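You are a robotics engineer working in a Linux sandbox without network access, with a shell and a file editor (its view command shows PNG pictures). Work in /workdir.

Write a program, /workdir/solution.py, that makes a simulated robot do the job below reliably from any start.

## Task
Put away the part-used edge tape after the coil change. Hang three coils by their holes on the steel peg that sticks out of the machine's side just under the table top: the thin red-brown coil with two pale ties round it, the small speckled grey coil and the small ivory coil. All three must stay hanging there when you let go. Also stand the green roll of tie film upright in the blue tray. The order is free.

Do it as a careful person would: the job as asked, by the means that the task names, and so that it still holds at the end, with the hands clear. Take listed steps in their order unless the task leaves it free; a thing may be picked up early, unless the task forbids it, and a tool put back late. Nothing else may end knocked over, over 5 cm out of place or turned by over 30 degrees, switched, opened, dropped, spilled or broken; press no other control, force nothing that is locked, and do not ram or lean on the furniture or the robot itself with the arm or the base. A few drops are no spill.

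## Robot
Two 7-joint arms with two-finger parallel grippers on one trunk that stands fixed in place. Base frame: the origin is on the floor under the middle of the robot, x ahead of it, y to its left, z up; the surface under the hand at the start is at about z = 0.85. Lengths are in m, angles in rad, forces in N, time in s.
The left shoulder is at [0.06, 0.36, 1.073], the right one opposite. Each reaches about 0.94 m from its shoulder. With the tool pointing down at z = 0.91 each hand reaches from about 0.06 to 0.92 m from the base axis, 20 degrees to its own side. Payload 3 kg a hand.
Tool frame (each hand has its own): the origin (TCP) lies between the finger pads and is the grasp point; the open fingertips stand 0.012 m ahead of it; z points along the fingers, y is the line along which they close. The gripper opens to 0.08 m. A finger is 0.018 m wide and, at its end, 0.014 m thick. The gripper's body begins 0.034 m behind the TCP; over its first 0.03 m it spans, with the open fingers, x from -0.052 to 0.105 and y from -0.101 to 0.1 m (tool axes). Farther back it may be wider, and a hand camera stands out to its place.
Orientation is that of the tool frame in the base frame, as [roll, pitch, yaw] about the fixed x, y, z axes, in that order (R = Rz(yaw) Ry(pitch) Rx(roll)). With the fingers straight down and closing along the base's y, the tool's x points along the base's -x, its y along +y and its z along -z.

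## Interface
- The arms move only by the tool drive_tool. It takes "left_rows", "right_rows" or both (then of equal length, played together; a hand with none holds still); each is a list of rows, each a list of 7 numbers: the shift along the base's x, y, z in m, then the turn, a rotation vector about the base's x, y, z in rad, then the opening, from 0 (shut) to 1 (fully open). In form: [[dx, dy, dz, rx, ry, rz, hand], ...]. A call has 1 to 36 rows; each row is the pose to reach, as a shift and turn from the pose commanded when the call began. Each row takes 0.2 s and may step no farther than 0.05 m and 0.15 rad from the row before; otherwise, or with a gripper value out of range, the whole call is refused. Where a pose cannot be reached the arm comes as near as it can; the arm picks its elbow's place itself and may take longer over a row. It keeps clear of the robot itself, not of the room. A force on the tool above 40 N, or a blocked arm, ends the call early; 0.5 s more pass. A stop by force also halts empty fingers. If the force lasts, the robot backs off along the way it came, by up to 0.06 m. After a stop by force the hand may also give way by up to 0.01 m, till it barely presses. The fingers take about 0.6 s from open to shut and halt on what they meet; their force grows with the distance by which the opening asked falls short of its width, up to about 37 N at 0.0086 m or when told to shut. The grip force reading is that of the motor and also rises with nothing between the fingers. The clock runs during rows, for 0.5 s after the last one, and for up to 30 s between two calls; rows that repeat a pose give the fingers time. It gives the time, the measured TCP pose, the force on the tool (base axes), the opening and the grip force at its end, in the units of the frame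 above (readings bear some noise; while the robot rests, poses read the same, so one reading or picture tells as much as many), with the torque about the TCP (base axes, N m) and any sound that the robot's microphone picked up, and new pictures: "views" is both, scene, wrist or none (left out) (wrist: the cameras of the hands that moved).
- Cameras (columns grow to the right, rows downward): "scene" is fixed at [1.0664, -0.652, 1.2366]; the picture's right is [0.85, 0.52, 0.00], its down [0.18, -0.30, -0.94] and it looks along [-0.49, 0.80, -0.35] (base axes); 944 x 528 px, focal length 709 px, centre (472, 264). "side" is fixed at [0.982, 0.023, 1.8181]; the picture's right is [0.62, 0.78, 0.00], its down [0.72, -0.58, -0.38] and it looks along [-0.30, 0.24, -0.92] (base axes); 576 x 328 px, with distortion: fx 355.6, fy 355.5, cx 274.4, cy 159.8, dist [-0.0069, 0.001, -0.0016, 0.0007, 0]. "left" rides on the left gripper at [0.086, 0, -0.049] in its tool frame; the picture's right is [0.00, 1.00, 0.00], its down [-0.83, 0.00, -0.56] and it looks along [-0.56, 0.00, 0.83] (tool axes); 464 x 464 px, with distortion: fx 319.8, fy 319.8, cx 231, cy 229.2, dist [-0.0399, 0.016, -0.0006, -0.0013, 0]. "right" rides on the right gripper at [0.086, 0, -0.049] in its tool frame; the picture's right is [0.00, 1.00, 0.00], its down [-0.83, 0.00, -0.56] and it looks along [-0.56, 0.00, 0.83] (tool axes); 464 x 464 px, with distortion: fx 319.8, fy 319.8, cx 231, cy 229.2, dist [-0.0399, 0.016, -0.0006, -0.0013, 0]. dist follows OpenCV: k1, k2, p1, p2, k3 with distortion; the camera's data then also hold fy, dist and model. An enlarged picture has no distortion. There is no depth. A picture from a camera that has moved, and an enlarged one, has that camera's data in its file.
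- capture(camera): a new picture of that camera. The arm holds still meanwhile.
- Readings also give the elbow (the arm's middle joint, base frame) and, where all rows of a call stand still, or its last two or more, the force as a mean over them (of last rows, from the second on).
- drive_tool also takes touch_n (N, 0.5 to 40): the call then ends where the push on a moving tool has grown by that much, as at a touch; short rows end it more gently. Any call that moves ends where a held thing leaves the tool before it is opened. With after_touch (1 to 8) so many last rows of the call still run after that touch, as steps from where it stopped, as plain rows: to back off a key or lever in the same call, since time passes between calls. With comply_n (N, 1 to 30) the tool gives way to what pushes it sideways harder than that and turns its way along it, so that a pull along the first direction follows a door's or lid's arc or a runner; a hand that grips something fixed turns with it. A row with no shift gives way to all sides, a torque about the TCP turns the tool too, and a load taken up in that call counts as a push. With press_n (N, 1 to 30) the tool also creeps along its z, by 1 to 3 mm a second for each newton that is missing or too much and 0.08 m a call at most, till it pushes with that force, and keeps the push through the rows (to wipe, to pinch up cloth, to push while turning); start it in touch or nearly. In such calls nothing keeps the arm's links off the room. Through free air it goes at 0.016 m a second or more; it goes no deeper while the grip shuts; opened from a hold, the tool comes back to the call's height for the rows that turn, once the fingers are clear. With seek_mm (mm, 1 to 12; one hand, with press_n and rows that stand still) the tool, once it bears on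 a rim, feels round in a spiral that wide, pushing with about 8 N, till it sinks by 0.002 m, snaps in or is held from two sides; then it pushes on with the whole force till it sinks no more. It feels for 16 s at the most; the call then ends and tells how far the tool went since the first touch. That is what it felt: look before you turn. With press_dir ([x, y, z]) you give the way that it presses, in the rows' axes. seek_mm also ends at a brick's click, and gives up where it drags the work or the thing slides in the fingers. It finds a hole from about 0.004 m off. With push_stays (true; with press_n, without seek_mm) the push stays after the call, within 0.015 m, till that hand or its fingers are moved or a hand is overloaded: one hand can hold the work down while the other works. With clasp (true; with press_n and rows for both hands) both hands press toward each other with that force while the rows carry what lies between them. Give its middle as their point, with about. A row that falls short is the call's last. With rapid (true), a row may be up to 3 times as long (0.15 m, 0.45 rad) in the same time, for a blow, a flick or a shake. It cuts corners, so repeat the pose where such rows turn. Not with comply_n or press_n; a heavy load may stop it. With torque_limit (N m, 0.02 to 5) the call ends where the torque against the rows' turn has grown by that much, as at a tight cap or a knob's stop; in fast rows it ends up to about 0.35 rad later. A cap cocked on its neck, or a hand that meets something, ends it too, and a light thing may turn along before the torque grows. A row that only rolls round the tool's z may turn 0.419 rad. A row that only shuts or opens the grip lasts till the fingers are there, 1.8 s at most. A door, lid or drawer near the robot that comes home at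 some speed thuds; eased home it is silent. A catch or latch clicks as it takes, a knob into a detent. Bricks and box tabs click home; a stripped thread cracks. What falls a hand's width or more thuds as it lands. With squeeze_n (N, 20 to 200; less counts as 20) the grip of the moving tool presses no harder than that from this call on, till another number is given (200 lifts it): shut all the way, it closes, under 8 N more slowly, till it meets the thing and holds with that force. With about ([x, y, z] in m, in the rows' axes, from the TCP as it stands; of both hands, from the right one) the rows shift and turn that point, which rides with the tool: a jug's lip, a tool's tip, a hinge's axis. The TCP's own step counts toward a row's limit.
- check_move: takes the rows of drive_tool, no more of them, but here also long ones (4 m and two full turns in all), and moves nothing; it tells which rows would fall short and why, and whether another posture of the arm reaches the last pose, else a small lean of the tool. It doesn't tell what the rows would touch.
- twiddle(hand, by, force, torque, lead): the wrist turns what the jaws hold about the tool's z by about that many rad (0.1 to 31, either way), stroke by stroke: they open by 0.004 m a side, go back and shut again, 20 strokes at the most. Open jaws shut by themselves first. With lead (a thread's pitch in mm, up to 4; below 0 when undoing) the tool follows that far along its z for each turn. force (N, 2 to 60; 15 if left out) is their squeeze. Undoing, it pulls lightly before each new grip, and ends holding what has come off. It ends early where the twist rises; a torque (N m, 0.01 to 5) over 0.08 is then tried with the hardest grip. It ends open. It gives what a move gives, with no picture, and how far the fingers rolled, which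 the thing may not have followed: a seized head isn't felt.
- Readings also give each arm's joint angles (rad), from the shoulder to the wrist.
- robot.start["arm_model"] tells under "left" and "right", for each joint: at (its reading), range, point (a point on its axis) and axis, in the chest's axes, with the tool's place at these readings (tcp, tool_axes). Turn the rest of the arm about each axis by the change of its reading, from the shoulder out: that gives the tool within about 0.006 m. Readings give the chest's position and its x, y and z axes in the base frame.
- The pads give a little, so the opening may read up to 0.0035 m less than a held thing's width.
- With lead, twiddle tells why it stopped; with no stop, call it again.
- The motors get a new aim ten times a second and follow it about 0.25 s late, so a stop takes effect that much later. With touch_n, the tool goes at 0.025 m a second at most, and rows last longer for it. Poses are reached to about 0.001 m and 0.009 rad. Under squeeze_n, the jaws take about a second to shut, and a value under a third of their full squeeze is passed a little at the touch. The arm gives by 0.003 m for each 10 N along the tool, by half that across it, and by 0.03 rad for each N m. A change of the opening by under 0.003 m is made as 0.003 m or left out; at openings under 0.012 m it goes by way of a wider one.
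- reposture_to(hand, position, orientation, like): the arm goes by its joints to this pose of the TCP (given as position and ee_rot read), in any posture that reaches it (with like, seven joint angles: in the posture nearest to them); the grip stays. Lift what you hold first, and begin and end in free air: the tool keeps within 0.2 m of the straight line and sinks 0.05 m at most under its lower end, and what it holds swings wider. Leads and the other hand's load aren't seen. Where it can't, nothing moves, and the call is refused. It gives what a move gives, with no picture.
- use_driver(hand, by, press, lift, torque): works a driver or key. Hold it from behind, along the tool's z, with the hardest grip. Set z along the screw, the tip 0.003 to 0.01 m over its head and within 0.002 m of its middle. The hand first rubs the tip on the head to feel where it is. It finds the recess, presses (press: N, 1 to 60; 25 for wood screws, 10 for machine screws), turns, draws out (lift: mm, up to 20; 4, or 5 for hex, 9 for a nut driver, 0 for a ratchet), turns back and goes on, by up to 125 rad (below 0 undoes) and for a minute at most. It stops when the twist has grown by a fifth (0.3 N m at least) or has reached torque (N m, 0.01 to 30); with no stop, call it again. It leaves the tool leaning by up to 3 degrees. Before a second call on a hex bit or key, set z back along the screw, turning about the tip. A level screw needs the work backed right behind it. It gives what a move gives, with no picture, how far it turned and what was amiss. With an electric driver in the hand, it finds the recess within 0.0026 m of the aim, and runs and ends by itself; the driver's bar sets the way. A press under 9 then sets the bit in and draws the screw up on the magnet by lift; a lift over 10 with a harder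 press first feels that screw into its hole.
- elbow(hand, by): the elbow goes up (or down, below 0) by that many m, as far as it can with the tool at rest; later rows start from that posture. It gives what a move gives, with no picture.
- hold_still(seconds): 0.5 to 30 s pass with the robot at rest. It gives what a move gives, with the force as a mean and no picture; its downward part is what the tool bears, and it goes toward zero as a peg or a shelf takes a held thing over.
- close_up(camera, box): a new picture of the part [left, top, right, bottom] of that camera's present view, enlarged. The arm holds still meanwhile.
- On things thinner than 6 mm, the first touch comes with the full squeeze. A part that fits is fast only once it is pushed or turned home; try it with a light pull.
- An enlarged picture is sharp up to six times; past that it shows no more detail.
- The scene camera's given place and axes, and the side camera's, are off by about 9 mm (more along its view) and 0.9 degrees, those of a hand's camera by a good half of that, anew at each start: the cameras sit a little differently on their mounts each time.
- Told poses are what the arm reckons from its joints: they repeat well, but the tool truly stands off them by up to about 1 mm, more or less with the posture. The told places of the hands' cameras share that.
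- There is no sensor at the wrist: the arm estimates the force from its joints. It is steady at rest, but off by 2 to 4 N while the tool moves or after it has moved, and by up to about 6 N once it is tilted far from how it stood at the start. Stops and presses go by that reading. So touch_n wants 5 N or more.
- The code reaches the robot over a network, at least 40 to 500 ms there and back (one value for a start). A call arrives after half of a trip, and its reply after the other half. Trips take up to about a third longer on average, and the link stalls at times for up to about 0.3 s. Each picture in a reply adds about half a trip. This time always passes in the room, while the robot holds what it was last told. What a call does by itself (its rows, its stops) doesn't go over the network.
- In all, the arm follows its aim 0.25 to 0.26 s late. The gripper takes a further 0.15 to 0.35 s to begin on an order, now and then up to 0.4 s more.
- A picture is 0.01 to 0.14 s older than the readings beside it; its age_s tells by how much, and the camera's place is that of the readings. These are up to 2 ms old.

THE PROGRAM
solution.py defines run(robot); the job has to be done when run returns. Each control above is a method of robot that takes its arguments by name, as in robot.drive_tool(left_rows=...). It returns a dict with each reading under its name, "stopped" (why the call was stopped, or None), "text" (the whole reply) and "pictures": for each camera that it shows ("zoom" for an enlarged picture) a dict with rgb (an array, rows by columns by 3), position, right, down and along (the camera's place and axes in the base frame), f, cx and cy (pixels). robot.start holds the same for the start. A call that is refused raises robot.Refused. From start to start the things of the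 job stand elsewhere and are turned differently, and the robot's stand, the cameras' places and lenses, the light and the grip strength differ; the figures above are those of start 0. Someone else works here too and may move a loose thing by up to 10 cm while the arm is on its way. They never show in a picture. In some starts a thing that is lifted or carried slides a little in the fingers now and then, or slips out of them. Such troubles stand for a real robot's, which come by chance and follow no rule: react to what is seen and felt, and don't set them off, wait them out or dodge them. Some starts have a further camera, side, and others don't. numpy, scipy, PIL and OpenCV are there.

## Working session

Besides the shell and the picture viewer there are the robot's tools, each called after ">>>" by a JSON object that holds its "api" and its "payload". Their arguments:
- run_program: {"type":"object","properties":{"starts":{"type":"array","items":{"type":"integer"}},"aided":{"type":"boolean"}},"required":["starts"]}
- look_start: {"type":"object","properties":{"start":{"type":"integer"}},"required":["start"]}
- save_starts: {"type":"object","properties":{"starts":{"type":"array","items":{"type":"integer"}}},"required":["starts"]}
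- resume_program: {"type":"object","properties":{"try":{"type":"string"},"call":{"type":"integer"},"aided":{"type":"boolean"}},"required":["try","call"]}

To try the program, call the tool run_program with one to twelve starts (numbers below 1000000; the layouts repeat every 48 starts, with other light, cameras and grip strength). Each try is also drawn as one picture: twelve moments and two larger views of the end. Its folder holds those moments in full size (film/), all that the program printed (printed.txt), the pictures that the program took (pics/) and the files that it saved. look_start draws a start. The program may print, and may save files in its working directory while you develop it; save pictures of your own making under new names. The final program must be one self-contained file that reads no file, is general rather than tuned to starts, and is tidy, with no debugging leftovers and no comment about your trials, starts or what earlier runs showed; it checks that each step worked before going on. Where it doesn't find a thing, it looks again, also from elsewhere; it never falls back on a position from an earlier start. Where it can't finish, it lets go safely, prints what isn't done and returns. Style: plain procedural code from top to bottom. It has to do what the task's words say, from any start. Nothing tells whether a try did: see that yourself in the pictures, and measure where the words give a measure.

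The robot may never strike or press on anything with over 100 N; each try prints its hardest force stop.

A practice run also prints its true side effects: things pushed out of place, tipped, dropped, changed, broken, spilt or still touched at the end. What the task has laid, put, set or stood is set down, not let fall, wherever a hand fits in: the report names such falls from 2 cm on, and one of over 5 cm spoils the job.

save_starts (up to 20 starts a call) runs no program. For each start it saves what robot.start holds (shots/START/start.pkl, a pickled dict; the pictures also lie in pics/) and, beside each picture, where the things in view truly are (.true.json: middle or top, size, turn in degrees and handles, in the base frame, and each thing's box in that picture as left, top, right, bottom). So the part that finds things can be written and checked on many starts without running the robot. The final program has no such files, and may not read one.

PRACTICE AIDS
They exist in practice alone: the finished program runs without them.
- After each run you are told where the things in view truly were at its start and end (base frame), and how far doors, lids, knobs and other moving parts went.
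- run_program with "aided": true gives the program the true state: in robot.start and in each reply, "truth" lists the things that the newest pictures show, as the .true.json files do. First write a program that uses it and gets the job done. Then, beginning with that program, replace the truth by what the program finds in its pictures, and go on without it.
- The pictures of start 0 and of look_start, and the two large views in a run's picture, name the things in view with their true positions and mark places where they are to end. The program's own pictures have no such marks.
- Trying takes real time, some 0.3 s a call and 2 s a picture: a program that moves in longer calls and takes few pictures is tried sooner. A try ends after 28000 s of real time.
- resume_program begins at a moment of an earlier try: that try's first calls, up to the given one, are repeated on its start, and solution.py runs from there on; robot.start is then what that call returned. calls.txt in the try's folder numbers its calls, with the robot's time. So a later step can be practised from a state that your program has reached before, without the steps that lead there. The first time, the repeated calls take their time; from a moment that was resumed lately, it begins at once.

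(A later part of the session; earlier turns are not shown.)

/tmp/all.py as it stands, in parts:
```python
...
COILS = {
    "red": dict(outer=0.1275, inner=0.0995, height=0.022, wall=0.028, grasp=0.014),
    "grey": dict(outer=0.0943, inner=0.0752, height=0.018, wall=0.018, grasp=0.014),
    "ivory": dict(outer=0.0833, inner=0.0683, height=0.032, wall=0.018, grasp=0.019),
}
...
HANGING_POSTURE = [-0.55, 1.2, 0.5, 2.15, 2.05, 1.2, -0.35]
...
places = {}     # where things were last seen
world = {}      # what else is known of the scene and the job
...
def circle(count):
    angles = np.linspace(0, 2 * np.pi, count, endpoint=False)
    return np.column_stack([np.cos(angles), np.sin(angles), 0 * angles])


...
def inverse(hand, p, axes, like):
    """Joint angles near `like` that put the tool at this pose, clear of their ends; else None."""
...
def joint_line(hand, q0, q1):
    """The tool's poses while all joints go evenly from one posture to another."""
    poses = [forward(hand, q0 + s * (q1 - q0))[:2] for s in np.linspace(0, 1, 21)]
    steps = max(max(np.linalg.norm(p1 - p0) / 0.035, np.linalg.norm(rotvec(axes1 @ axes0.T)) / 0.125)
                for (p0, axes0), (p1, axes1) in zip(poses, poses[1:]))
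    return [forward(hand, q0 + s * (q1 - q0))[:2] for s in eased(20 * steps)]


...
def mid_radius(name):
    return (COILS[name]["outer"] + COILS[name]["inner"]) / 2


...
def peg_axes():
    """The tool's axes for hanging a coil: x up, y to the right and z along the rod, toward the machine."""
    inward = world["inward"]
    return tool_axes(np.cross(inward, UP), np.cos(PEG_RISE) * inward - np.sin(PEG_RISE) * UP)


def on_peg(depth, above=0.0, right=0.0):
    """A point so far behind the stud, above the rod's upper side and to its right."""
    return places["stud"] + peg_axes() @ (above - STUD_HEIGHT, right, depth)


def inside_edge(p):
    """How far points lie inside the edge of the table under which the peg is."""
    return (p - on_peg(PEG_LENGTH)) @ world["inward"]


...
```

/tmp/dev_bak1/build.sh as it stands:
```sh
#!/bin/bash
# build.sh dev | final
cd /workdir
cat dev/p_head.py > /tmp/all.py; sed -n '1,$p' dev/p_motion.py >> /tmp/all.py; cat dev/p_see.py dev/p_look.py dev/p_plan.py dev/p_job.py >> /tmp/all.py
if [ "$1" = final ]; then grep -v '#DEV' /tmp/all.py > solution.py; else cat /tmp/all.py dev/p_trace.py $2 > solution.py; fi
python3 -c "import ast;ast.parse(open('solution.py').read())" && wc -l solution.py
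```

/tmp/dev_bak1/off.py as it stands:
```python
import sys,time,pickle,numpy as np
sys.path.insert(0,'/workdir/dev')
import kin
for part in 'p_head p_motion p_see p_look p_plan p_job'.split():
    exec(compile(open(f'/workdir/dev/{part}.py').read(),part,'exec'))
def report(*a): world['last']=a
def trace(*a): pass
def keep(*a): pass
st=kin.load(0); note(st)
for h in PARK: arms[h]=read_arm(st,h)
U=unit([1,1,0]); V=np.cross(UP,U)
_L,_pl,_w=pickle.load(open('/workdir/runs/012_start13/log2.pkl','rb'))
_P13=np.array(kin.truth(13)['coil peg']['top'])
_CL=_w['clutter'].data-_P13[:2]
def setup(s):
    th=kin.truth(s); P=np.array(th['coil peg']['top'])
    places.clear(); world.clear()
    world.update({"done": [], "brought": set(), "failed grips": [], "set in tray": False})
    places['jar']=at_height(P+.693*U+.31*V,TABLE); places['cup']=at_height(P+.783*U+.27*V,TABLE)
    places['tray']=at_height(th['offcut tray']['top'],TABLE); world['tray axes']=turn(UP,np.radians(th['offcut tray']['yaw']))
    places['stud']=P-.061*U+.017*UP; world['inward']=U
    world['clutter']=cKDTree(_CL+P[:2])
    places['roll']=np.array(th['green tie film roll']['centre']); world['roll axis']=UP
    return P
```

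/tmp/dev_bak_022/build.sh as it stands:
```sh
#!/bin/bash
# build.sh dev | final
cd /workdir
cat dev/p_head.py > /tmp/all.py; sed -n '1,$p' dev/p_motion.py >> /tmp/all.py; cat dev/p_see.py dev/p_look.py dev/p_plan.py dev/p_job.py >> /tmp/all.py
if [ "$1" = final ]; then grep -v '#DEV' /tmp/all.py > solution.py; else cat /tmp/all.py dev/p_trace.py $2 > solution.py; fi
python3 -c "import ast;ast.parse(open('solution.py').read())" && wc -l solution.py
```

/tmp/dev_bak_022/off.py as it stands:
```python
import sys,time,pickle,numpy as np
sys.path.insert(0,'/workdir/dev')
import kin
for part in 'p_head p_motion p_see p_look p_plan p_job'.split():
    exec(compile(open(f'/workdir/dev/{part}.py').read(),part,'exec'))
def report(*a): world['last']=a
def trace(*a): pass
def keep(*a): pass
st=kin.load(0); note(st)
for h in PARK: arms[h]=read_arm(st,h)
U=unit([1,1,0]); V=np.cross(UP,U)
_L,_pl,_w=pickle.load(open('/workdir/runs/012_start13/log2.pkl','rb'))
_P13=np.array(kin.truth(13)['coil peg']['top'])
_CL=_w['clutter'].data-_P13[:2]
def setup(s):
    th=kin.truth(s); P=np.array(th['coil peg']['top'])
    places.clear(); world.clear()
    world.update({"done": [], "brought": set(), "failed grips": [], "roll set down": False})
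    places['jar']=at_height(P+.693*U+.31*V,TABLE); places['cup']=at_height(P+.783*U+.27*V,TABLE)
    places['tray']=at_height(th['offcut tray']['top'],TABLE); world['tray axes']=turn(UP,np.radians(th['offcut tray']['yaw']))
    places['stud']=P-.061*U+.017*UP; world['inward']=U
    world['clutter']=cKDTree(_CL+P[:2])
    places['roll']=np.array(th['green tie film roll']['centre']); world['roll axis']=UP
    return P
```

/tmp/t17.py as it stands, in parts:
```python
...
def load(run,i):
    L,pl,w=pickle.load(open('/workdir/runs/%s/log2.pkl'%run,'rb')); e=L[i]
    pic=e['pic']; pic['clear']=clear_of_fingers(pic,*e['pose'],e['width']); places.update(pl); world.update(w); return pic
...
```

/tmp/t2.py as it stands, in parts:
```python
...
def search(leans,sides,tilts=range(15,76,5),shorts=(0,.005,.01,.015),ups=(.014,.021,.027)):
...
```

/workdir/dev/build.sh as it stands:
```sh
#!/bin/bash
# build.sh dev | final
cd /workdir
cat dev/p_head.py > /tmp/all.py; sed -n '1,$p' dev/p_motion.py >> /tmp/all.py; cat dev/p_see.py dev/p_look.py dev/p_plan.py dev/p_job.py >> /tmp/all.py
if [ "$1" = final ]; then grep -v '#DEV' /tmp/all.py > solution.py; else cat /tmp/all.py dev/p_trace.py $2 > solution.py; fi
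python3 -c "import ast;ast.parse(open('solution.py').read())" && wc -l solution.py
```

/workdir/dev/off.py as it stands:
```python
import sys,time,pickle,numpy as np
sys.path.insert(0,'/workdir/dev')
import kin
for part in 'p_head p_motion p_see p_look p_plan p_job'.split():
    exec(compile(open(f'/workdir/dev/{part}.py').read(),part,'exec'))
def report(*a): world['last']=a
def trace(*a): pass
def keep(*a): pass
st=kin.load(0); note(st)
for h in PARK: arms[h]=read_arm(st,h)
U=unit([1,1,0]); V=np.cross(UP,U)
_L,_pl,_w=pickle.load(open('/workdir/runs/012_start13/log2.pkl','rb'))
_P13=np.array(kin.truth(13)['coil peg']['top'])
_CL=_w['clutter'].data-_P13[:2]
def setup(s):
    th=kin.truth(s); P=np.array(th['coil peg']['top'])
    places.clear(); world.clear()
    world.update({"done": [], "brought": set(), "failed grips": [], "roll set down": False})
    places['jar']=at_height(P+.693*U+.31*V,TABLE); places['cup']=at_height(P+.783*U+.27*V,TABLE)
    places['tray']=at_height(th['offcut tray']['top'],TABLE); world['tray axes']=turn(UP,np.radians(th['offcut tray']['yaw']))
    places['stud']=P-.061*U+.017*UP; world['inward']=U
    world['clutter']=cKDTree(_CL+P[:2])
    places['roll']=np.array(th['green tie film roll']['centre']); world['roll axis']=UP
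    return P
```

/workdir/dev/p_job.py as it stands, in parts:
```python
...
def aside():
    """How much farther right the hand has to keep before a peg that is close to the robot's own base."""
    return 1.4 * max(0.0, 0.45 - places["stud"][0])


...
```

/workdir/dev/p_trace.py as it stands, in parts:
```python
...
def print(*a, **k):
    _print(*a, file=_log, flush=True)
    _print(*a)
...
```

```bash
cd /workdir; for s in 99 19 78 104; do echo == $s; grep -B9 -A3 -m1 "^setback" runs/030_start$s/trace.txt | sed -E 's/ q [-0-9. ]+ F/ F/' | cut -c1-210; done; grep -h "seat_grip\|take>set_fingers" runs/030_start*/trace.txt | grep "w 0.0[23]" | awk '{print $3, $(NF-1), $NF}' | tr '\n' ';' | sed 's/>set_fingers//g'
```

```text
== 99
  r t96 take_coil>approach p 0.645 -0.059 0.934 e 0.8/0.006 F -1 -1 -1 w 0.0520 g0  
PIC 20 approach right
SEE coil grey 0.723 -0.021 0.868 0.45 err 2 -2 9
  r t101 take>feel p 0.647 -0.060 0.865 e 0.7/0.006 F 1 -1 -1 w 0.0520 g0  
  r t102 take>set_fingers p 0.647 -0.060 0.865 e 0.7/0.007 F 0 0 0 w 0.0175 g21  
  r t103 carry_across>carry_to p 0.647 -0.060 0.910 e 0.9/0.005 F 1 -1 -3 w 0.0175 g21  
  r t105 carry_across>carry_to p 0.658 -0.124 0.909 e 0.5/0.006 F 1 2 -2 w 0.0175 g21  
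  r t107 hang_coil>carry_to p 0.491 -0.286 1.000 e 0.4/0.004 F 3 1 -3 w 0.0175 g21  
  r t114 hang_coil>thread p 0.475 -0.259 0.797 e 24.0/0.463 F 2 1 -4 w 0.0000 g16 stopped in row 33 (right hand): the held thing left the tool; the commanded pose is now the measured one ['heard: thud']
setback in hang_coil grey: it slipped
  r t115 recover>set_fingers p 0.475 -0.259 0.797 e 0.0/0.003 F 2 1 -4 w 0.0000 g16  
  r t116 recover>set_fingers p 0.475 -0.259 0.797 e 0.0/0.003 F 2 1 -4 w 0.0523 g0  
  r t124 recover>retrace p 0.528 -0.250 0.980 e 0.6/0.006 F 1 0 -0 w 0.0523 g0  
== 19
SEE coil grey 0.658 -0.140 0.868 0.42 err -2 1 9
SEE coil ivory 0.815 0.062 0.882 0.31 err 0 4 16
  r t75 approach>travel p 0.578 -0.170 1.060 e 0.3/0.005 F -2 0 -0 w 0.0799 g0  
  r t76 take_coil>approach p 0.579 -0.170 0.934 e 0.6/0.005 F -2 -0 0 w 0.0521 g0  
PIC 17 approach right
SEE coil grey 0.658 -0.140 0.868 0.45 err -2 1 9
  r t80 take>feel p 0.579 -0.169 0.880 e 16.2/0.005 F -2 0 2 w 0.0521 g0 stopped in row 13 (right hand): the force on the tool changed by as much as was asked; the commanded pose now  
  r t81 take>set_fingers p 0.578 -0.170 0.880 e 1.3/0.000 F -2 -0 1 w 0.0521 g0  
  r t82 take_coil>take p 0.578 -0.170 0.934 e 0.6/0.005 F 0 -2 -1 w 0.0521 g0  
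setback in hang_coil grey: the grip failed
  r t84 recover>rise p 0.577 -0.170 1.060 e 1.1/0.003 F -2 0 2 w 0.0521 g0  
  r t87 look>travel p 0.565 -0.175 1.073 e 0.5/0.003 F 0 2 3 w 0.0521 g0  
  r t88 look>set_fingers p 0.565 -0.175 1.072 e 0.2/0.002 F 0 2 3 w 0.0799 g0  
== 78
SEE roll roll 0.891 0.492 0.886 0.18 err 1 1 0
  l t232 approach>travel p 0.751 0.273 1.060 e 0.6/0.007 F -1 2 -2 w 0.0800 g0  
  l t233 take_coil>approach p 0.751 0.272 0.939 e 0.7/0.006 F 0 0 -2 w 0.0521 g0  
PIC 23 approach left
SEE coil ivory 0.809 0.327 0.882 0.36 err 1 3 16
  l t238 take>feel p 0.753 0.274 0.869 e 0.8/0.005 F 0 -0 0 w 0.0519 g0  
  l t240 take>set_fingers p 0.754 0.275 0.869 e 0.5/0.005 F 1 -0 -2 w 0.0000 g18  
  l t241 take>set_fingers p 0.754 0.274 0.869 e 0.5/0.005 F 1 -0 -1 w 0.0517 g0  
  l t243 take_coil>take p 0.751 0.272 0.939 e 0.4/0.005 F -0 2 -1 w 0.0517 g0  
setback in hang_coil ivory: the grip failed
  l t245 recover>rise p 0.751 0.272 1.060 e 0.5/0.005 F -0 0 -4 w 0.0517 g0  
  l t247 look>travel p 0.707 0.328 1.074 e 0.2/0.003 F 2 1 -4 w 0.0517 g0  
  l t249 look>set_fingers p 0.707 0.328 1.074 e 0.2/0.002 F 2 1 -4 w 0.0796 g0  
== 104
SEE roll roll 0.909 0.558 0.886 0.11 err 3 6 0
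  r t167 approach>travel p 0.479 0.153 1.060 e 0.4/0.004 F -1 3 -2 w 0.0799 g0  
  r t169 take_coil>approach p 0.479 0.153 0.934 e 0.4/0.002 F 0 2 1 w 0.0621 g0  
PIC 20 approach right
SEE coil red 0.552 0.241 0.872 0.31 err 1 -0 11
  r t174 take>feel p 0.480 0.153 0.864 e 0.6/0.002 F -1 3 0 w 0.0621 g0  
  r t177 take>set_fingers p 0.480 0.152 0.865 e 0.6/0.010 F -1 0 3 w 0.0359 g18  
  r t178 take>set_fingers p 0.480 0.153 0.864 e 0.4/0.002 F -1 2 0 w 0.0616 g0  
  r t180 take_coil>take p 0.479 0.153 0.934 e 0.4/0.002 F 0 4 -1 w 0.0616 g0  
setback in hang_coil red: the grip failed
  r t182 recover>rise p 0.479 0.153 1.060 e 0.3/0.002 F -1 2 -1 w 0.0616 g0  
  r t186 look>travel p 0.489 0.165 1.072 e 0.5/0.006 F -1 1 -1 w 0.0616 g0  
  r t187 look>set_fingers p 0.489 0.165 1.072 e 0.4/0.002 F -0 1 -1 w 0.0797 g0  
take 0.0300 g24;seat_grip 0.0289 g24;seat_grip 0.0300 g24;seat_grip 0.0281 g24;take 0.0359 g18;take 0.0300 g23;seat_grip 0.0289 g22;seat_grip 0.0297 g23;seat_grip 0.0278 g23;take 0.0300 g24;seat_grip 0.0289 g24;seat_grip 0.0297 g24;seat_grip 0.0278 g24;take 0.0298 g21;seat_grip 0.0304 g21;seat_grip 0.0283 g21;take 0.0284 g21;take 0.0279 g24;take 0.0302 g25;seat_grip 0.0286 g25;take 0.0278 g20;take 0.0288 g22;seat_grip 0.0282 g22;take 0.0280 g22;take 0.0287 g22;seat_grip 0.0283 g22;take 0.0290 g20;seat_grip 0.0300 g21;seat_grip 0.0279 g21;
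```

```bash
cd /workdir; ls runs/030_start99/film; grep -n "11[0-9]\.[0-9] s\|10[0-9]\.[0-9] s" runs/030_start99/calls.txt; cat > /tmp/t30.py <<'EOF'
exec(open('/workdir/dev/off.py').read())
import re
_, pl, wo = pickle.load(open('/workdir/runs/030_start99/log2.pkl','rb'))
places.clear(); places.update(pl); world.update(wo)
L=[l for l in open('/workdir/runs/030_start99/trace.txt') if 'hang_coil>carry_to' in l][0]
q0=np.array(re.search(r' q (.*) F',L)[1].split(),float)
ring=COILS['grey']
goal=on_peg(-0.06-.014, .034-ring['inner'], mid_radius('grey')+aside()), peg_axes()
q1=inverse('right',*goal,HANGING_POSTURE)
path=joint_line('right',q0,q1)
print(places['stud'], len(path))
pts=np.array([[r*c[0], r*c[1]-mid_radius('grey'), z] for r in (ring['inner'],ring['outer']) for c in circle(48) for z in (.014,.014-ring['height'])])
rod=np.array([on_peg(d) for d in np.linspace(0,.118,30)]+[places['stud']])
for i,(p,R) in enumerate(path):
    if i%3==0 or 30<i<36:
        w=p+pts@R.T
        print(i, p.round(3), 'centre',(p+R@[0,-mid_radius('grey'),0]).round(3),'to rod %.3f'%np.linalg.norm(w[:,None]-rod,axis=2).min(),'edge %.3f'%inside_edge(w).max(),'minx %.3f'%w[:,0].min(), R[2].round(2))
EOF
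python3 /tmp/t30.py
```

```text
00_0s.png
01_21s.png
02_51s.png
03_72s.png
04_96s.png
05_124s.png
06_159s.png
07_194s.png
08_249s.png
09_299s.png
10_381s.png
11_431s.png
54:54 100.7 s drive_tool
55:55 101.9 s drive_tool
56:56 103.2 s drive_tool
57:57 104.6 s drive_tool
58:58 107.2 s drive_tool
59:59 114.1 s drive_tool
60:60 114.8 s drive_tool
61:61 116.2 s drive_tool
[ 0.536 -0.173  0.774] 55
0 [ 0.489 -0.286  0.997] centre [ 0.551 -0.228  0.996] to rod 0.209 edge -0.050 minx 0.457 [-0.01  0.01 -1.  ]
3 [ 0.488 -0.286  0.991] centre [ 0.553 -0.232  0.989] to rod 0.203 edge -0.051 minx 0.458 [-0.03  0.01 -1.  ]
6 [ 0.486 -0.287  0.977] centre [ 0.556 -0.24   0.975] to rod 0.192 edge -0.055 minx 0.461 [-0.09  0.03 -1.  ]
9 [ 0.482 -0.288  0.959] centre [ 0.559 -0.252  0.953] to rod 0.174 edge -0.061 minx 0.464 [-0.16  0.07 -0.99]
12 [ 0.478 -0.288  0.936] centre [ 0.559 -0.268  0.924] to rod 0.153 edge -0.072 minx 0.464 [-0.23  0.14 -0.96]
15 [ 0.472 -0.286  0.912] centre [ 0.554 -0.285  0.89 ] to rod 0.131 edge -0.087 minx 0.460 [-0.29  0.25 -0.92]
18 [ 0.467 -0.282  0.886] centre [ 0.543 -0.301  0.853] to rod 0.110 edge -0.105 minx 0.449 [-0.31  0.39 -0.87]
21 [ 0.464 -0.277  0.862] centre [ 0.525 -0.312  0.815] to rod 0.092 edge -0.126 minx 0.431 [-0.27  0.55 -0.79]
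24 [ 0.463 -0.27   0.839] centre [ 0.502 -0.317  0.78 ] to rod 0.081 edge -0.147 minx 0.407 [-0.17  0.7  -0.69]
27 [ 0.465 -0.264  0.819] centre [ 0.477 -0.312  0.75 ] to rod 0.079 edge -0.165 minx 0.382 [-0.01  0.81 -0.59]
30 [ 0.471 -0.259  0.802] centre [ 0.455 -0.299  0.729] to rod 0.080 edge -0.177 minx 0.360 [ 0.2   0.86 -0.48]
31 [ 0.474 -0.258  0.796] centre [ 0.449 -0.294  0.724] to rod 0.080 edge -0.180 minx 0.355 [ 0.28  0.85 -0.44]
32 [ 0.477 -0.257  0.791] centre [ 0.444 -0.288  0.72 ] to rod 0.081 edge -0.182 minx 0.350 [ 0.35  0.84 -0.4 ]
33 [ 0.481 -0.256  0.786] centre [ 0.44  -0.282  0.716] to rod 0.080 edge -0.183 minx 0.346 [ 0.42  0.83 -0.37]
34 [ 0.484 -0.256  0.782] centre [ 0.437 -0.275  0.714] to rod 0.080 edge -0.184 minx 0.343 [ 0.5   0.8  -0.34]
35 [ 0.488 -0.256  0.777] centre [ 0.435 -0.269  0.712] to rod 0.079 edge -0.184 minx 0.342 [ 0.56  0.77 -0.31]
36 [ 0.492 -0.257  0.773] centre [ 0.434 -0.262  0.711] to rod 0.079 edge -0.185 minx 0.341 [ 0.63  0.73 -0.28]
39 [ 0.505 -0.261  0.761] centre [ 0.437 -0.246  0.712] to rod 0.076 edge -0.183 minx 0.348 [ 0.79  0.58 -0.21]
42 [ 0.516 -0.267  0.75 ] centre [ 0.446 -0.234  0.715] to rod 0.074 edge -0.180 minx 0.362 [ 0.9   0.41 -0.15]
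45 [ 0.526 -0.274  0.741] centre [ 0.458 -0.228  0.72 ] to rod 0.070 edge -0.178 minx 0.379 [ 0.96  0.25 -0.12]
48 [ 0.533 -0.281  0.733] centre [ 0.469 -0.227  0.724] to rod 0.067 edge -0.176 minx 0.395 [ 0.99  0.12 -0.1 ]
51 [ 0.537 -0.286  0.729] centre [ 0.477 -0.227  0.726] to rod 0.065 edge -0.174 minx 0.407 [ 1.    0.03 -0.09]
54 [ 0.539 -0.288  0.727] centre [ 0.48  -0.227  0.727] to rod 0.064 edge -0.173 minx 0.411 [ 1.    0.   -0.09]
```

```bash
cd /workdir; cp solution.py dev/solution_dev_last.py; dev/build.sh final; awk 'length>120 {print FILENAME": "FNR}' solution.py; grep -n "truth\|DEV\|pickle\|open(\|report(\|trace(\|keep(\|start [0-9]" solution.py; python3 -m pyflakes solution.py 2>&1 | head; python3 - <<'EOF'
import ast,re
src=open('/workdir/solution.py').read(); t=ast.parse(src)
names=[n.name for n in t.body if isinstance(n,ast.FunctionDef)]+[x.id for n in t.body if isinstance(n,ast.Assign) for tg in n.targets for x in ast.walk(tg) if isinstance(x,ast.Name)]
print('unused',[n for n in names if len(re.findall(r'\b'+n+r'\b',src))<2])
import builtins
defined=set(names)|set(dir(builtins))|{'np','cv2','ndimage','cKDTree','Rotation','product','takewhile','Setback'}
for f in t.body:
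    if isinstance(f,ast.FunctionDef):
        loc={x.id for x in ast.walk(f) if isinstance(x,ast.Name) and isinstance(x.ctx,ast.Store)}|{x.arg for x in ast.walk(f) if isinstance(x,ast.arg)}|{x.name for x in ast.walk(f) if isinstance(x,(ast.FunctionDef,ast.ExceptHandler))}
        used={x.id for x in ast.walk(f) if isinstance(x,ast.Name) and isinstance(x.ctx,ast.Load)}
        if used-loc-defined: print(f.name,'undefined',used-loc-defined)
        if loc-used-{'_',f.name,None}: print(f.name,'unused locals',loc-used-{'_',f.name,None})
EOF
grep -n "#" solution.py | grep -v "# ------"; tail -32 solution.py
```

```text
1387 solution.py
1131:def retrace(robot, path, **options):
1143:            retrace(robot, far)
1144:            retrace(robot, back[len(far):] + [raised(start, -0.004)], touch_n=7)
1148:            retrace(robot, list(takewhile(lambda at: at[0][2] < TABLE or inside_edge(at[0]) < -0.15, back)))
python3.13: No module named pyflakes
unused ['run']
18:# Sizes of the things. "outer" and "inner" are radii, "wall" is what the jaws read, "grasp" the TCP's height.
32:# The peg is a rod that rises toward its free end, where a stud stands on it. Lengths count from the stud's top.
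41:readings = {}   # the robot's latest readings
42:arms = {}       # per hand: its kinematics and its camera's mount
43:aim = {}        # per hand: the pose last commanded
44:opening = {}    # per hand: the opening last commanded
45:held = {}       # the present grip: hand, width, gap to open to, and the poses it has come through
46:places = {}     # where things were last seen
47:world = {}      # what else is known of the scene and the job
def put_away(robot, step, name):
    """Try a thing till it is done, can't be found, or the same setback keeps coming."""
    world["setbacks"] = []
    for tries in range(12):
        if attempt(robot, step, name):
            world["done"].append(name)
            return places.pop(name, None)
        if tries > 0 and name not in places or any(world["setbacks"].count(why) > 4 for why in world["setbacks"]):
            return


def run(robot):
    note(robot.start)
    held.clear()
    places.clear()
    world.clear()
    world.update({"done": [], "brought": set(), "sagged": set(), "failed grips": [], "setbacks": [], "roll axis": UP})
    for hand in PARK:
        arms[hand], aim[hand], opening[hand] = read_arm(robot.start, hand), pose(hand), 1.0

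    if any(attempt(robot, get_bearings) for _ in range(3)):
        for name in sorted(COILS, key=lambda name: np.linalg.norm(places.get(name, 9 * UP) - places["stud"])):
            put_away(robot, hang_coil, name)
        put_away(robot, stand_roll, "roll")
    for hand in PARK:
        attempt(robot, park, hand)

    for name in COILS:
        if name not in world["done"]:
            print("not done: the %s coil doesn't hang on the peg" % name)
    if "roll" not in world["done"]:
        print("not done: the green roll doesn't stand in the tray")
```

>>> {"api": "run_program", "payload": {"starts": [36,37,38,39,40,41,42,43,44,45,46,47]}}

```text
start 36: the program ran to its end; ended at 362 s after 164 calls; force stops 0; side effects: none; picture: runs/031_start36/film.png
truly, at the start (base frame, m): red-brown tape coil middle [0.536, 0.338, 0.861], turned 52.0 degrees; coil peg top [0.578, 0.012, 0.757], turned -45.0 degrees; small grey tape coil middle [0.765, 0.062, 0.859], turned 143.0 degrees; small ivory tape coil middle [0.897, 0.378, 0.866], turned -52.0 degrees; green tie film roll middle [0.852, 0.598, 0.886], turned 53.0 degrees; offcut tray top [0.717, 0.516, 0.854], turned -31.0 degrees; tape offcut middle [0.695, 0.485, 0.854], turned -31.0 degrees; blue offcut tray middle [0.717, 0.516, 0.872], turned -31.0 degrees; tape offcut middle [0.718, 0.501, 0.854], turned -31.0 degrees; tape offcut middle [0.725, 0.528, 0.854], turned -31.0 degrees; tape offcut middle [0.748, 0.543, 0.854], turned -31.0 degrees; part label middle [0.976, -0.042, 0.868], turned -135.0 degrees; oak drawer panel middle [0.976, -0.042, 0.859], turned -135.0 degrees; lid middle [0.849, 0.721, 0.974], turned 135.0 degrees
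truly, at the end (base frame, m): red-brown tape coil middle [0.582, 0.016, 0.659], turned 134.0 degrees; coil peg top [0.578, 0.012, 0.757], turned -45.0 degrees; small grey tape coil middle [0.601, 0.036, 0.679], turned -53.0 degrees; small ivory tape coil middle [0.56, -0.005, 0.693], turned -42.0 degrees; green tie film roll middle [0.719, 0.516, 0.891], turned 52.0 degrees; offcut tray top [0.717, 0.516, 0.854], turned -31.0 degrees
truly, parts that move: orange tape tip turns from -60 (shut) to 60 (open) degrees: -0 at the start, -0 to -0 on the way, -0 at the end; loose tape end turns from -60 (shut) to 60 (open) degrees: -0 at the start, -0 to -0 on the way, -0 at the end; edge cleaner spray bottle trigger turns from 0 (shut) to 20 (open) degrees: -0 at the start, -0 to -0 on the way, -0 at the end
setback in hang_coil grey: the grip failed

start 37: the program ran to its end; ended at 386 s after 153 calls; force stops 0; side effects: none; picture: runs/031_start37/film.png
truly, at the start (base frame, m): red-brown tape coil middle [0.552, 0.17, 0.861], turned -135.0 degrees; coil peg top [0.578, -0.129, 0.757], turned -45.0 degrees; small grey tape coil middle [0.766, -0.076, 0.859], turned -98.0 degrees; small ivory tape coil middle [0.837, 0.246, 0.866], turned -150.0 degrees; green tie film roll middle [0.921, 0.434, 0.886], turned -152.0 degrees; offcut tray top [0.679, 0.394, 0.854], turned -56.0 degrees; tape offcut middle [0.646, 0.375, 0.854], turned -56.0 degrees; tape offcut middle [0.674, 0.379, 0.854], turned -56.0 degrees; blue offcut tray middle [0.679, 0.394, 0.872], turned -56.0 degrees; tape offcut middle [0.692, 0.401, 0.854], turned -56.0 degrees; tape offcut middle [0.719, 0.405, 0.854], turned -56.0 degrees; hard felt pad middle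 [0.933, 0.043, 0.862], turned -55.0 degrees
truly, at the end (base frame, m): red-brown tape coil middle [0.582, -0.125, 0.659], turned -46.0 degrees; coil peg top [0.578, -0.129, 0.757], turned -45.0 degrees; small grey tape coil middle [0.604, -0.104, 0.679], turned -38.0 degrees; small ivory tape coil middle [0.561, -0.146, 0.693], turned -72.0 degrees; green tie film roll middle [0.68, 0.396, 0.891], turned -152.0 degrees; offcut tray top [0.679, 0.394, 0.854], turned -56.0 degrees
truly, parts that move: orange tape tip turns from -60 (shut) to 60 (open) degrees: -0 at the start, -0 to -0 on the way, -0 at the end; edge cleaner spray bottle trigger turns from 0 (shut) to 20 (open) degrees: -0 at the start, -0 to -0 on the way, -0 at the end

start 38: the program ran to its end; ended at 338 s after 153 calls; force stops 0; side effects: none; picture: runs/031_start38/film.png
truly, at the start (base frame, m): red-brown tape coil middle [0.481, 0.028, 0.861], turned -135.0 degrees; coil peg top [0.507, -0.271, 0.757], turned -45.0 degrees; small grey tape coil middle [0.675, -0.213, 0.859], turned 148.0 degrees; small ivory tape coil middle [0.737, 0.125, 0.866], turned -135.0 degrees; green tie film roll middle [0.916, 0.142, 0.886], turned 121.0 degrees; offcut tray top [0.579, 0.278, 0.854], turned -117.0 degrees; blue offcut tray middle [0.579, 0.278, 0.872], turned -117.0 degrees; tape offcut middle [0.564, 0.276, 0.854], turned -117.0 degrees; tape offcut middle [0.547, 0.298, 0.854], turned -117.0 degrees; tape offcut middle [0.591, 0.271, 0.854], turned -117.0 degrees; tape offcut middle [0.608, 0.249, 0.854], turned -117.0 degrees; lid middle [0.778, 0.439, 0.974], turned 135.0 degrees; glue pellet jar middle [0.778, 0.439, 0.914], turned 135.0 degrees
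truly, at the end (base frame, m): red-brown tape coil middle [0.512, -0.266, 0.658], turned -44.0 degrees; coil peg top [0.507, -0.271, 0.757], turned -45.0 degrees; small grey tape coil middle [0.535, -0.243, 0.679], turned -52.0 degrees; small ivory tape coil middle [0.489, -0.289, 0.693], turned -44.0 degrees; green tie film roll middle [0.579, 0.277, 0.891], turned 103.0 degrees; offcut tray top [0.579, 0.278, 0.854], turned -117.0 degrees
setback in hang_coil red: it slipped

start 39: the program ran to its end; ended at 362 s after 154 calls; force stops 0; side effects: none; picture: runs/031_start39/film.png
truly, at the start (base frame, m): red-brown tape coil middle [0.523, 0.111, 0.861], turned -39.0 degrees; coil peg top [0.578, -0.2, 0.757], turned -45.0 degrees; small grey tape coil middle [0.767, -0.096, 0.859], turned -149.0 degrees; small ivory tape coil middle [0.866, 0.155, 0.866], turned 133.0 degrees; green tie film roll middle [0.96, 0.391, 0.886], turned 127.0 degrees; offcut tray top [0.733, 0.27, 0.854], turned -137.0 degrees; tape offcut middle [0.71, 0.299, 0.854], turned -137.0 degrees; tape offcut middle [0.718, 0.273, 0.854], turned -137.0 degrees; blue offcut tray middle [0.733, 0.27, 0.872], turned -137.0 degrees; tape offcut middle [0.742, 0.259, 0.854], turned -137.0 degrees; tape offcut middle [0.75, 0.232, 0.854], turned -137.0 degrees
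truly, at the end (base frame, m): red-brown tape coil middle [0.582, -0.195, 0.658], turned 107.0 degrees; coil peg top [0.578, -0.2, 0.757], turned -45.0 degrees; small grey tape coil middle [0.603, -0.175, 0.679], turned -45.0 degrees; small ivory tape coil middle [0.558, -0.219, 0.693], turned 140.0 degrees; green tie film roll middle [0.732, 0.269, 0.891], turned 115.0 degrees; offcut tray top [0.733, 0.27, 0.854], turned -137.0 degrees
truly, parts that move: edge cleaner spray bottle trigger turns from 0 (shut) to 20 (open) degrees: -0 at the start, -0 to -0 on the way, -0 at the end

start 40: the program ran to its end; ended at 381 s after 151 calls; force stops 0; side effects: none; picture: runs/031_start40/film.png
truly, at the start (base frame, m): red-brown tape coil middle [0.385, 0.387, 0.861], turned -145.0 degrees; coil peg top [0.436, 0.083, 0.757], turned -45.0 degrees; small grey tape coil middle [0.549, 0.174, 0.859], turned 129.0 degrees; small ivory tape coil middle [0.657, 0.48, 0.866], turned 49.0 degrees; green tie film roll middle [0.882, 0.479, 0.886], turned -151.0 degrees; offcut tray top [0.529, 0.625, 0.854], turned 34.0 degrees; blue offcut tray middle [0.529, 0.625, 0.872], turned 34.0 degrees; tape offcut middle [0.548, 0.592, 0.854], turned 34.0 degrees; tape offcut middle [0.522, 0.637, 0.854], turned 34.0 degrees; tape offcut middle [0.544, 0.62, 0.854], turned 34.0 degrees; tape offcut middle [0.518, 0.665, 0.854], turned 34.0 degrees; part label middle [0.834, 0.028, 0.868], turned -135.0 degrees; oak drawer panel middle [0.834, 0.028, 0.859], turned -135.0 degrees; hard felt pad middle [0.792, 0.255, 0.862], turned -55.0 degrees
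truly, at the end (base frame, m): red-brown tape coil middle [0.439, 0.086, 0.659], turned -48.0 degrees; coil peg top [0.436, 0.083, 0.757], turned -45.0 degrees; small grey tape coil middle [0.461, 0.108, 0.679], turned 157.0 degrees; small ivory tape coil middle [0.419, 0.065, 0.693], turned 128.0 degrees; green tie film roll middle [0.529, 0.628, 0.891], turned -114.0 degrees; offcut tray top [0.529, 0.625, 0.854], turned 34.0 degrees; blue offcut tray middle [0.529, 0.625, 0.872], turned 34.0 degrees; tape offcut middle [0.522, 0.637, 0.854], turned 34.0 degrees; tape offcut middle [0.518, 0.665, 0.854], turned 34.0 degrees; tape offcut middle [0.544, 0.62, 0.854], turned 34.0 degrees; tape offcut middle [0.548, 0.592, 0.854], turned 34.0 degrees
truly, parts that move: orange tape tip turns from -60 (shut) to 60 (open) degrees: -0 at the start, -0 to -0 on the way, -0 at the end

start 41: the program ran to its end; ended at 358 s after 160 calls; force stops 0; side effects: none; picture: runs/031_start41/film.png
truly, at the start (base frame, m): red-brown tape coil middle [0.535, 0.006, 0.861], turned -128.0 degrees; coil peg top [0.578, -0.271, 0.757], turned -45.0 degrees; small grey tape coil middle [0.793, -0.19, 0.859], turned 42.0 degrees; small ivory tape coil middle [0.856, 0.078, 0.866], turned -135.0 degrees; green tie film roll middle [0.912, 0.228, 0.886], turned -146.0 degrees; offcut tray top [0.664, 0.294, 0.854], turned 34.0 degrees; tape offcut middle [0.683, 0.261, 0.854], turned 34.0 degrees; blue offcut tray middle [0.664, 0.294, 0.872], turned 34.0 degrees; tape offcut middle [0.679, 0.288, 0.854], turned 34.0 degrees; tape offcut middle [0.657, 0.306, 0.854], turned 34.0 degrees; tape offcut middle [0.653, 0.333, 0.854], turned 34.0 degrees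; lid middle [0.848, 0.439, 0.974], turned 135.0 degrees; glue pellet jar middle [0.848, 0.439, 0.914], turned 135.0 degrees; part label middle [0.976, -0.325, 0.868], turned -135.0 degrees; steel measuring cup middle [0.94, 0.474, 0.89], turned -135.0 degrees; oak drawer panel middle [0.976, -0.325, 0.859], turned -135.0 degrees
truly, at the end (base frame, m): red-brown tape coil middle [0.582, -0.266, 0.658], turned -45.0 degrees; coil peg top [0.578, -0.271, 0.757], turned -45.0 degrees; small grey tape coil middle [0.603, -0.246, 0.679], turned 137.0 degrees; small ivory tape coil middle [0.56, -0.289, 0.693], turned -47.0 degrees; green tie film roll middle [0.663, 0.296, 0.891], turned -169.0 degrees; offcut tray top [0.664, 0.294, 0.854], turned 34.0 degrees
truly, parts that move: orange tape tip turns from -60 (shut) to 60 (open) degrees: -0 at the start, -0 to -0 on the way, -0 at the end; loose tape end turns from -60 (shut) to 60 (open) degrees: -0 at the start, -0 to -0 on the way, -0 at the end
setback in hang_coil grey: the grip failed

start 42: the program ran to its end; ended at 362 s after 157 calls; force stops 0; side effects: none; picture: runs/031_start42/film.png
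truly, at the start (base frame, m): red-brown tape coil middle [0.499, 0.265, 0.861], turned -50.0 degrees; coil peg top [0.542, -0.023, 0.757], turned -45.0 degrees; small grey tape coil middle [0.687, 0.059, 0.859], turned -22.0 degrees; small ivory tape coil middle [0.82, 0.325, 0.866], turned -135.0 degrees; green tie film roll middle [0.881, 0.485, 0.886], turned -15.0 degrees; offcut tray top [0.661, 0.479, 0.854], turned -74.0 degrees; tape offcut middle [0.624, 0.471, 0.854], turned -74.0 degrees; blue offcut tray middle [0.661, 0.479, 0.872], turned -74.0 degrees; tape offcut middle [0.652, 0.466, 0.854], turned -74.0 degrees; tape offcut middle [0.675, 0.482, 0.854], turned -74.0 degrees; tape offcut middle [0.702, 0.477, 0.854], turned -74.0 degrees; lid middle [0.813, 0.686, 0.974], turned 135.0 degrees
truly, at the end (base frame, m): red-brown tape coil middle [0.547, -0.018, 0.658], turned -18.0 degrees; coil peg top [0.542, -0.023, 0.757], turned -45.0 degrees; small grey tape coil middle [0.567, 0.002, 0.679], turned 129.0 degrees; small ivory tape coil middle [0.524, -0.041, 0.693], turned -51.0 degrees; green tie film roll middle [0.661, 0.479, 0.891], turned -15.0 degrees; offcut tray top [0.661, 0.479, 0.854], turned -74.0 degrees
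truly, parts that move: orange tape tip turns from -60 (shut) to 60 (open) degrees: -0 at the start, -0 to -0 on the way, -0 at the end; loose tape end turns from -60 (shut) to 60 (open) degrees: -0 at the start, -0 to -0 on the way, -0 at the end
setback in hang_coil grey: it is no longer where it was

start 43: the program ran to its end; ended at 402 s after 173 calls; force stops 0; side effects: none; picture: runs/031_start43/film.png
truly, at the start (base frame, m): red-brown tape coil middle [0.474, 0.308, 0.861], turned 43.0 degrees; coil peg top [0.507, -0.059, 0.757], turned -45.0 degrees; small grey tape coil middle [0.667, 0.057, 0.859], turned -118.0 degrees; small ivory tape coil middle [0.785, 0.29, 0.866], turned -135.0 degrees; green tie film roll middle [0.968, 0.329, 0.886], turned -32.0 degrees; offcut tray top [0.644, 0.517, 0.854], turned 153.0 degrees; tape offcut middle [0.615, 0.488, 0.854], turned 153.0 degrees; tape offcut middle [0.637, 0.505, 0.854], turned 153.0 degrees; blue offcut tray middle [0.644, 0.517, 0.872], turned 153.0 degrees; tape offcut middle [0.642, 0.532, 0.854], turned 153.0 degrees; tape offcut middle [0.663, 0.55, 0.854], turned 153.0 degrees; part label middle [0.905, -0.113, 0.868], turned -135.0 degrees; oak drawer panel middle [0.905, -0.113, 0.859], turned -135.0 degrees
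truly, at the end (base frame, m): red-brown tape coil middle [0.513, -0.053, 0.658], turned 134.0 degrees; coil peg top [0.507, -0.059, 0.757], turned -45.0 degrees; small grey tape coil middle [0.532, -0.034, 0.679], turned -42.0 degrees; small ivory tape coil middle [0.49, -0.076, 0.693], turned -47.0 degrees; green tie film roll middle [0.642, 0.52, 0.891], turned -2.0 degrees; offcut tray top [0.644, 0.517, 0.854], turned 153.0 degrees; tape offcut middle [0.615, 0.488, 0.854], turned 153.0 degrees
setback in hang_coil red: the grip failed
setback in hang_coil red: it slipped

start 44: the program ran to its end; ended at 348 s after 153 calls; force stops 0; side effects: none; picture: runs/031_start44/film.png
truly, at the start (base frame, m): red-brown tape coil middle [0.552, 0.17, 0.861], turned -135.0 degrees; coil peg top [0.578, -0.129, 0.757], turned -45.0 degrees; small grey tape coil middle [0.756, -0.057, 0.859], turned -105.0 degrees; small ivory tape coil middle [0.903, 0.231, 0.866], turned 48.0 degrees; green tie film roll middle [0.928, 0.47, 0.886], turned 38.0 degrees; offcut tray top [0.677, 0.389, 0.854], turned -74.0 degrees; tape offcut middle [0.64, 0.381, 0.854], turned -74.0 degrees; tape offcut middle [0.668, 0.377, 0.854], turned -74.0 degrees; blue offcut tray middle [0.677, 0.389, 0.872], turned -74.0 degrees; tape offcut middle [0.691, 0.392, 0.854], turned -74.0 degrees; tape offcut middle [0.719, 0.388, 0.854], turned -74.0 degrees
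truly, at the end (base frame, m): red-brown tape coil middle [0.581, -0.126, 0.659], turned -46.0 degrees; coil peg top [0.578, -0.129, 0.757], turned -45.0 degrees; small grey tape coil middle [0.603, -0.104, 0.679], turned -39.0 degrees; small ivory tape coil middle [0.56, -0.147, 0.693], turned 134.0 degrees; green tie film roll middle [0.677, 0.389, 0.891], turned 38.0 degrees; offcut tray top [0.677, 0.389, 0.854], turned -74.0 degrees

start 45: the program ran to its end; ended at 413 s after 192 calls; force stops 0; side effects: none; picture: runs/031_start45/film.png
truly, at the start (base frame, m): red-brown tape coil middle [0.515, 0.146, 0.861], turned 139.0 degrees; coil peg top [0.578, -0.2, 0.757], turned -45.0 degrees; small grey tape coil middle [0.689, -0.065, 0.859], turned 49.0 degrees; small ivory tape coil middle [0.856, 0.149, 0.866], turned -135.0 degrees; green tie film roll middle [0.98, 0.366, 0.886], turned 142.0 degrees; offcut tray top [0.741, 0.392, 0.854], turned -128.0 degrees; tape offcut middle [0.713, 0.417, 0.854], turned -128.0 degrees; tape offcut middle [0.725, 0.392, 0.854], turned -128.0 degrees; blue offcut tray middle [0.741, 0.392, 0.872], turned -128.0 degrees; tape offcut middle [0.751, 0.383, 0.854], turned -128.0 degrees; tape offcut middle [0.764, 0.358, 0.854], turned -128.0 degrees; lid middle [0.848, 0.509, 0.974], turned 135.0 degrees; glue pellet jar middle [0.848, 0.509, 0.914], turned 135.0 degrees
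truly, at the end (base frame, m): red-brown tape coil middle [0.591, -0.187, 0.658], turned 159.0 degrees; coil peg top [0.578, -0.2, 0.757], turned -45.0 degrees; small grey tape coil middle [0.609, -0.169, 0.678], turned 137.0 degrees; small ivory tape coil middle [0.559, -0.219, 0.693], turned -46.0 degrees; green tie film roll middle [0.741, 0.391, 0.891], turned 127.0 degrees; offcut tray top [0.741, 0.392, 0.854], turned -128.0 degrees
truly, parts that move: edge cleaner spray bottle trigger turns from 0 (shut) to 20 (open) degrees: -0 at the start, -0 to -0 on the way, -0 at the end
setback in hang_coil ivory: it slipped
setback in hang_coil ivory: it slipped

start 46: the program ran to its end; ended at 319 s after 140 calls; force stops 0; side effects: none; picture: runs/031_start46/film.png
truly, at the start (base frame, m): red-brown tape coil middle [0.481, 0.028, 0.861], turned -135.0 degrees; coil peg top [0.507, -0.271, 0.757], turned -45.0 degrees; small grey tape coil middle [0.732, -0.196, 0.859], turned 135.0 degrees; small ivory tape coil middle [0.784, 0.057, 0.866], turned 40.0 degrees; green tie film roll middle [0.784, 0.306, 0.886], turned -163.0 degrees; offcut tray top [0.595, 0.262, 0.854], turned 22.0 degrees; blue offcut tray middle [0.595, 0.262, 0.872], turned 22.0 degrees; tape offcut middle [0.606, 0.226, 0.854], turned 22.0 degrees; tape offcut middle [0.608, 0.254, 0.854], turned 22.0 degrees; tape offcut middle [0.59, 0.276, 0.854], turned 22.0 degrees; tape offcut middle [0.592, 0.303, 0.854], turned 22.0 degrees; hard felt pad middle [0.863, -0.099, 0.862], turned -55.0 degrees; lid middle [0.778, 0.438, 0.974], turned 135.0 degrees; part label middle [0.905, -0.325, 0.868], turned -135.0 degrees
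truly, at the end (base frame, m): red-brown tape coil middle [0.512, -0.266, 0.658], turned -44.0 degrees; coil peg top [0.507, -0.271, 0.757], turned -45.0 degrees; small grey tape coil middle [0.531, -0.246, 0.679], turned -53.0 degrees; small ivory tape coil middle [0.49, -0.288, 0.693], turned 135.0 degrees; green tie film roll middle [0.593, 0.263, 0.891], turned -163.0 degrees; offcut tray top [0.595, 0.262, 0.854], turned 22.0 degrees
truly, parts that move: orange tape tip turns from -60 (shut) to 60 (open) degrees: -0 at the start, -0 to -0 on the way, -0 at the end
setback in hang_coil red: the grip failed

start 47: the program ran to its end; ended at 395 s after 154 calls; force stops 0; side effects: none; picture: runs/031_start47/film.png
truly, at the start (base frame, m): red-brown tape coil middle [0.552, 0.028, 0.861], turned -135.0 degrees; coil peg top [0.578, -0.271, 0.757], turned -45.0 degrees; small grey tape coil middle [0.784, -0.207, 0.859], turned 113.0 degrees; small ivory tape coil middle [0.858, 0.108, 0.866], turned -51.0 degrees; green tie film roll middle [0.958, 0.374, 0.886], turned -45.0 degrees; offcut tray top [0.682, 0.245, 0.854], turned -155.0 degrees; blue offcut tray middle [0.682, 0.245, 0.872], turned -155.0 degrees; tape offcut middle [0.687, 0.205, 0.854], turned -155.0 degrees; tape offcut middle [0.687, 0.232, 0.854], turned -155.0 degrees; tape offcut middle [0.669, 0.253, 0.854], turned -155.0 degrees; tape offcut middle [0.669, 0.281, 0.854], turned -155.0 degrees; lid middle [0.848, 0.439, 0.974], turned 135.0 degrees; glue pellet jar middle [0.848, 0.439, 0.914], turned 135.0 degrees; part label middle [0.976, -0.325, 0.868], turned -135.0 degrees
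truly, at the end (base frame, m): red-brown tape coil middle [0.583, -0.265, 0.658], turned -44.0 degrees; coil peg top [0.578, -0.271, 0.757], turned -45.0 degrees; small grey tape coil middle [0.603, -0.246, 0.679], turned -70.0 degrees; small ivory tape coil middle [0.56, -0.288, 0.693], turned -41.0 degrees; green tie film roll middle [0.958, 0.374, 0.886], turned -45.0 degrees; offcut tray top [0.682, 0.245, 0.854], turned -155.0 degrees
truly, parts that move: edge cleaner spray bottle trigger turns from 0 (shut) to 20 (open) degrees: -0 at the start, -0 to -0 on the way, -0 at the end
setback in hang_coil red: it is no longer where it was
setback in stand_roll roll: there is no way to take it where it is
setback in stand_roll roll: there is no way to take it where it is
setback in stand_roll roll: there is no way to take it where it is
setback in stand_roll roll: there is no way to take it where it is
setback in stand_roll roll: there is no way to take it where it is
not done: the green roll doesn't stand in the tray
```

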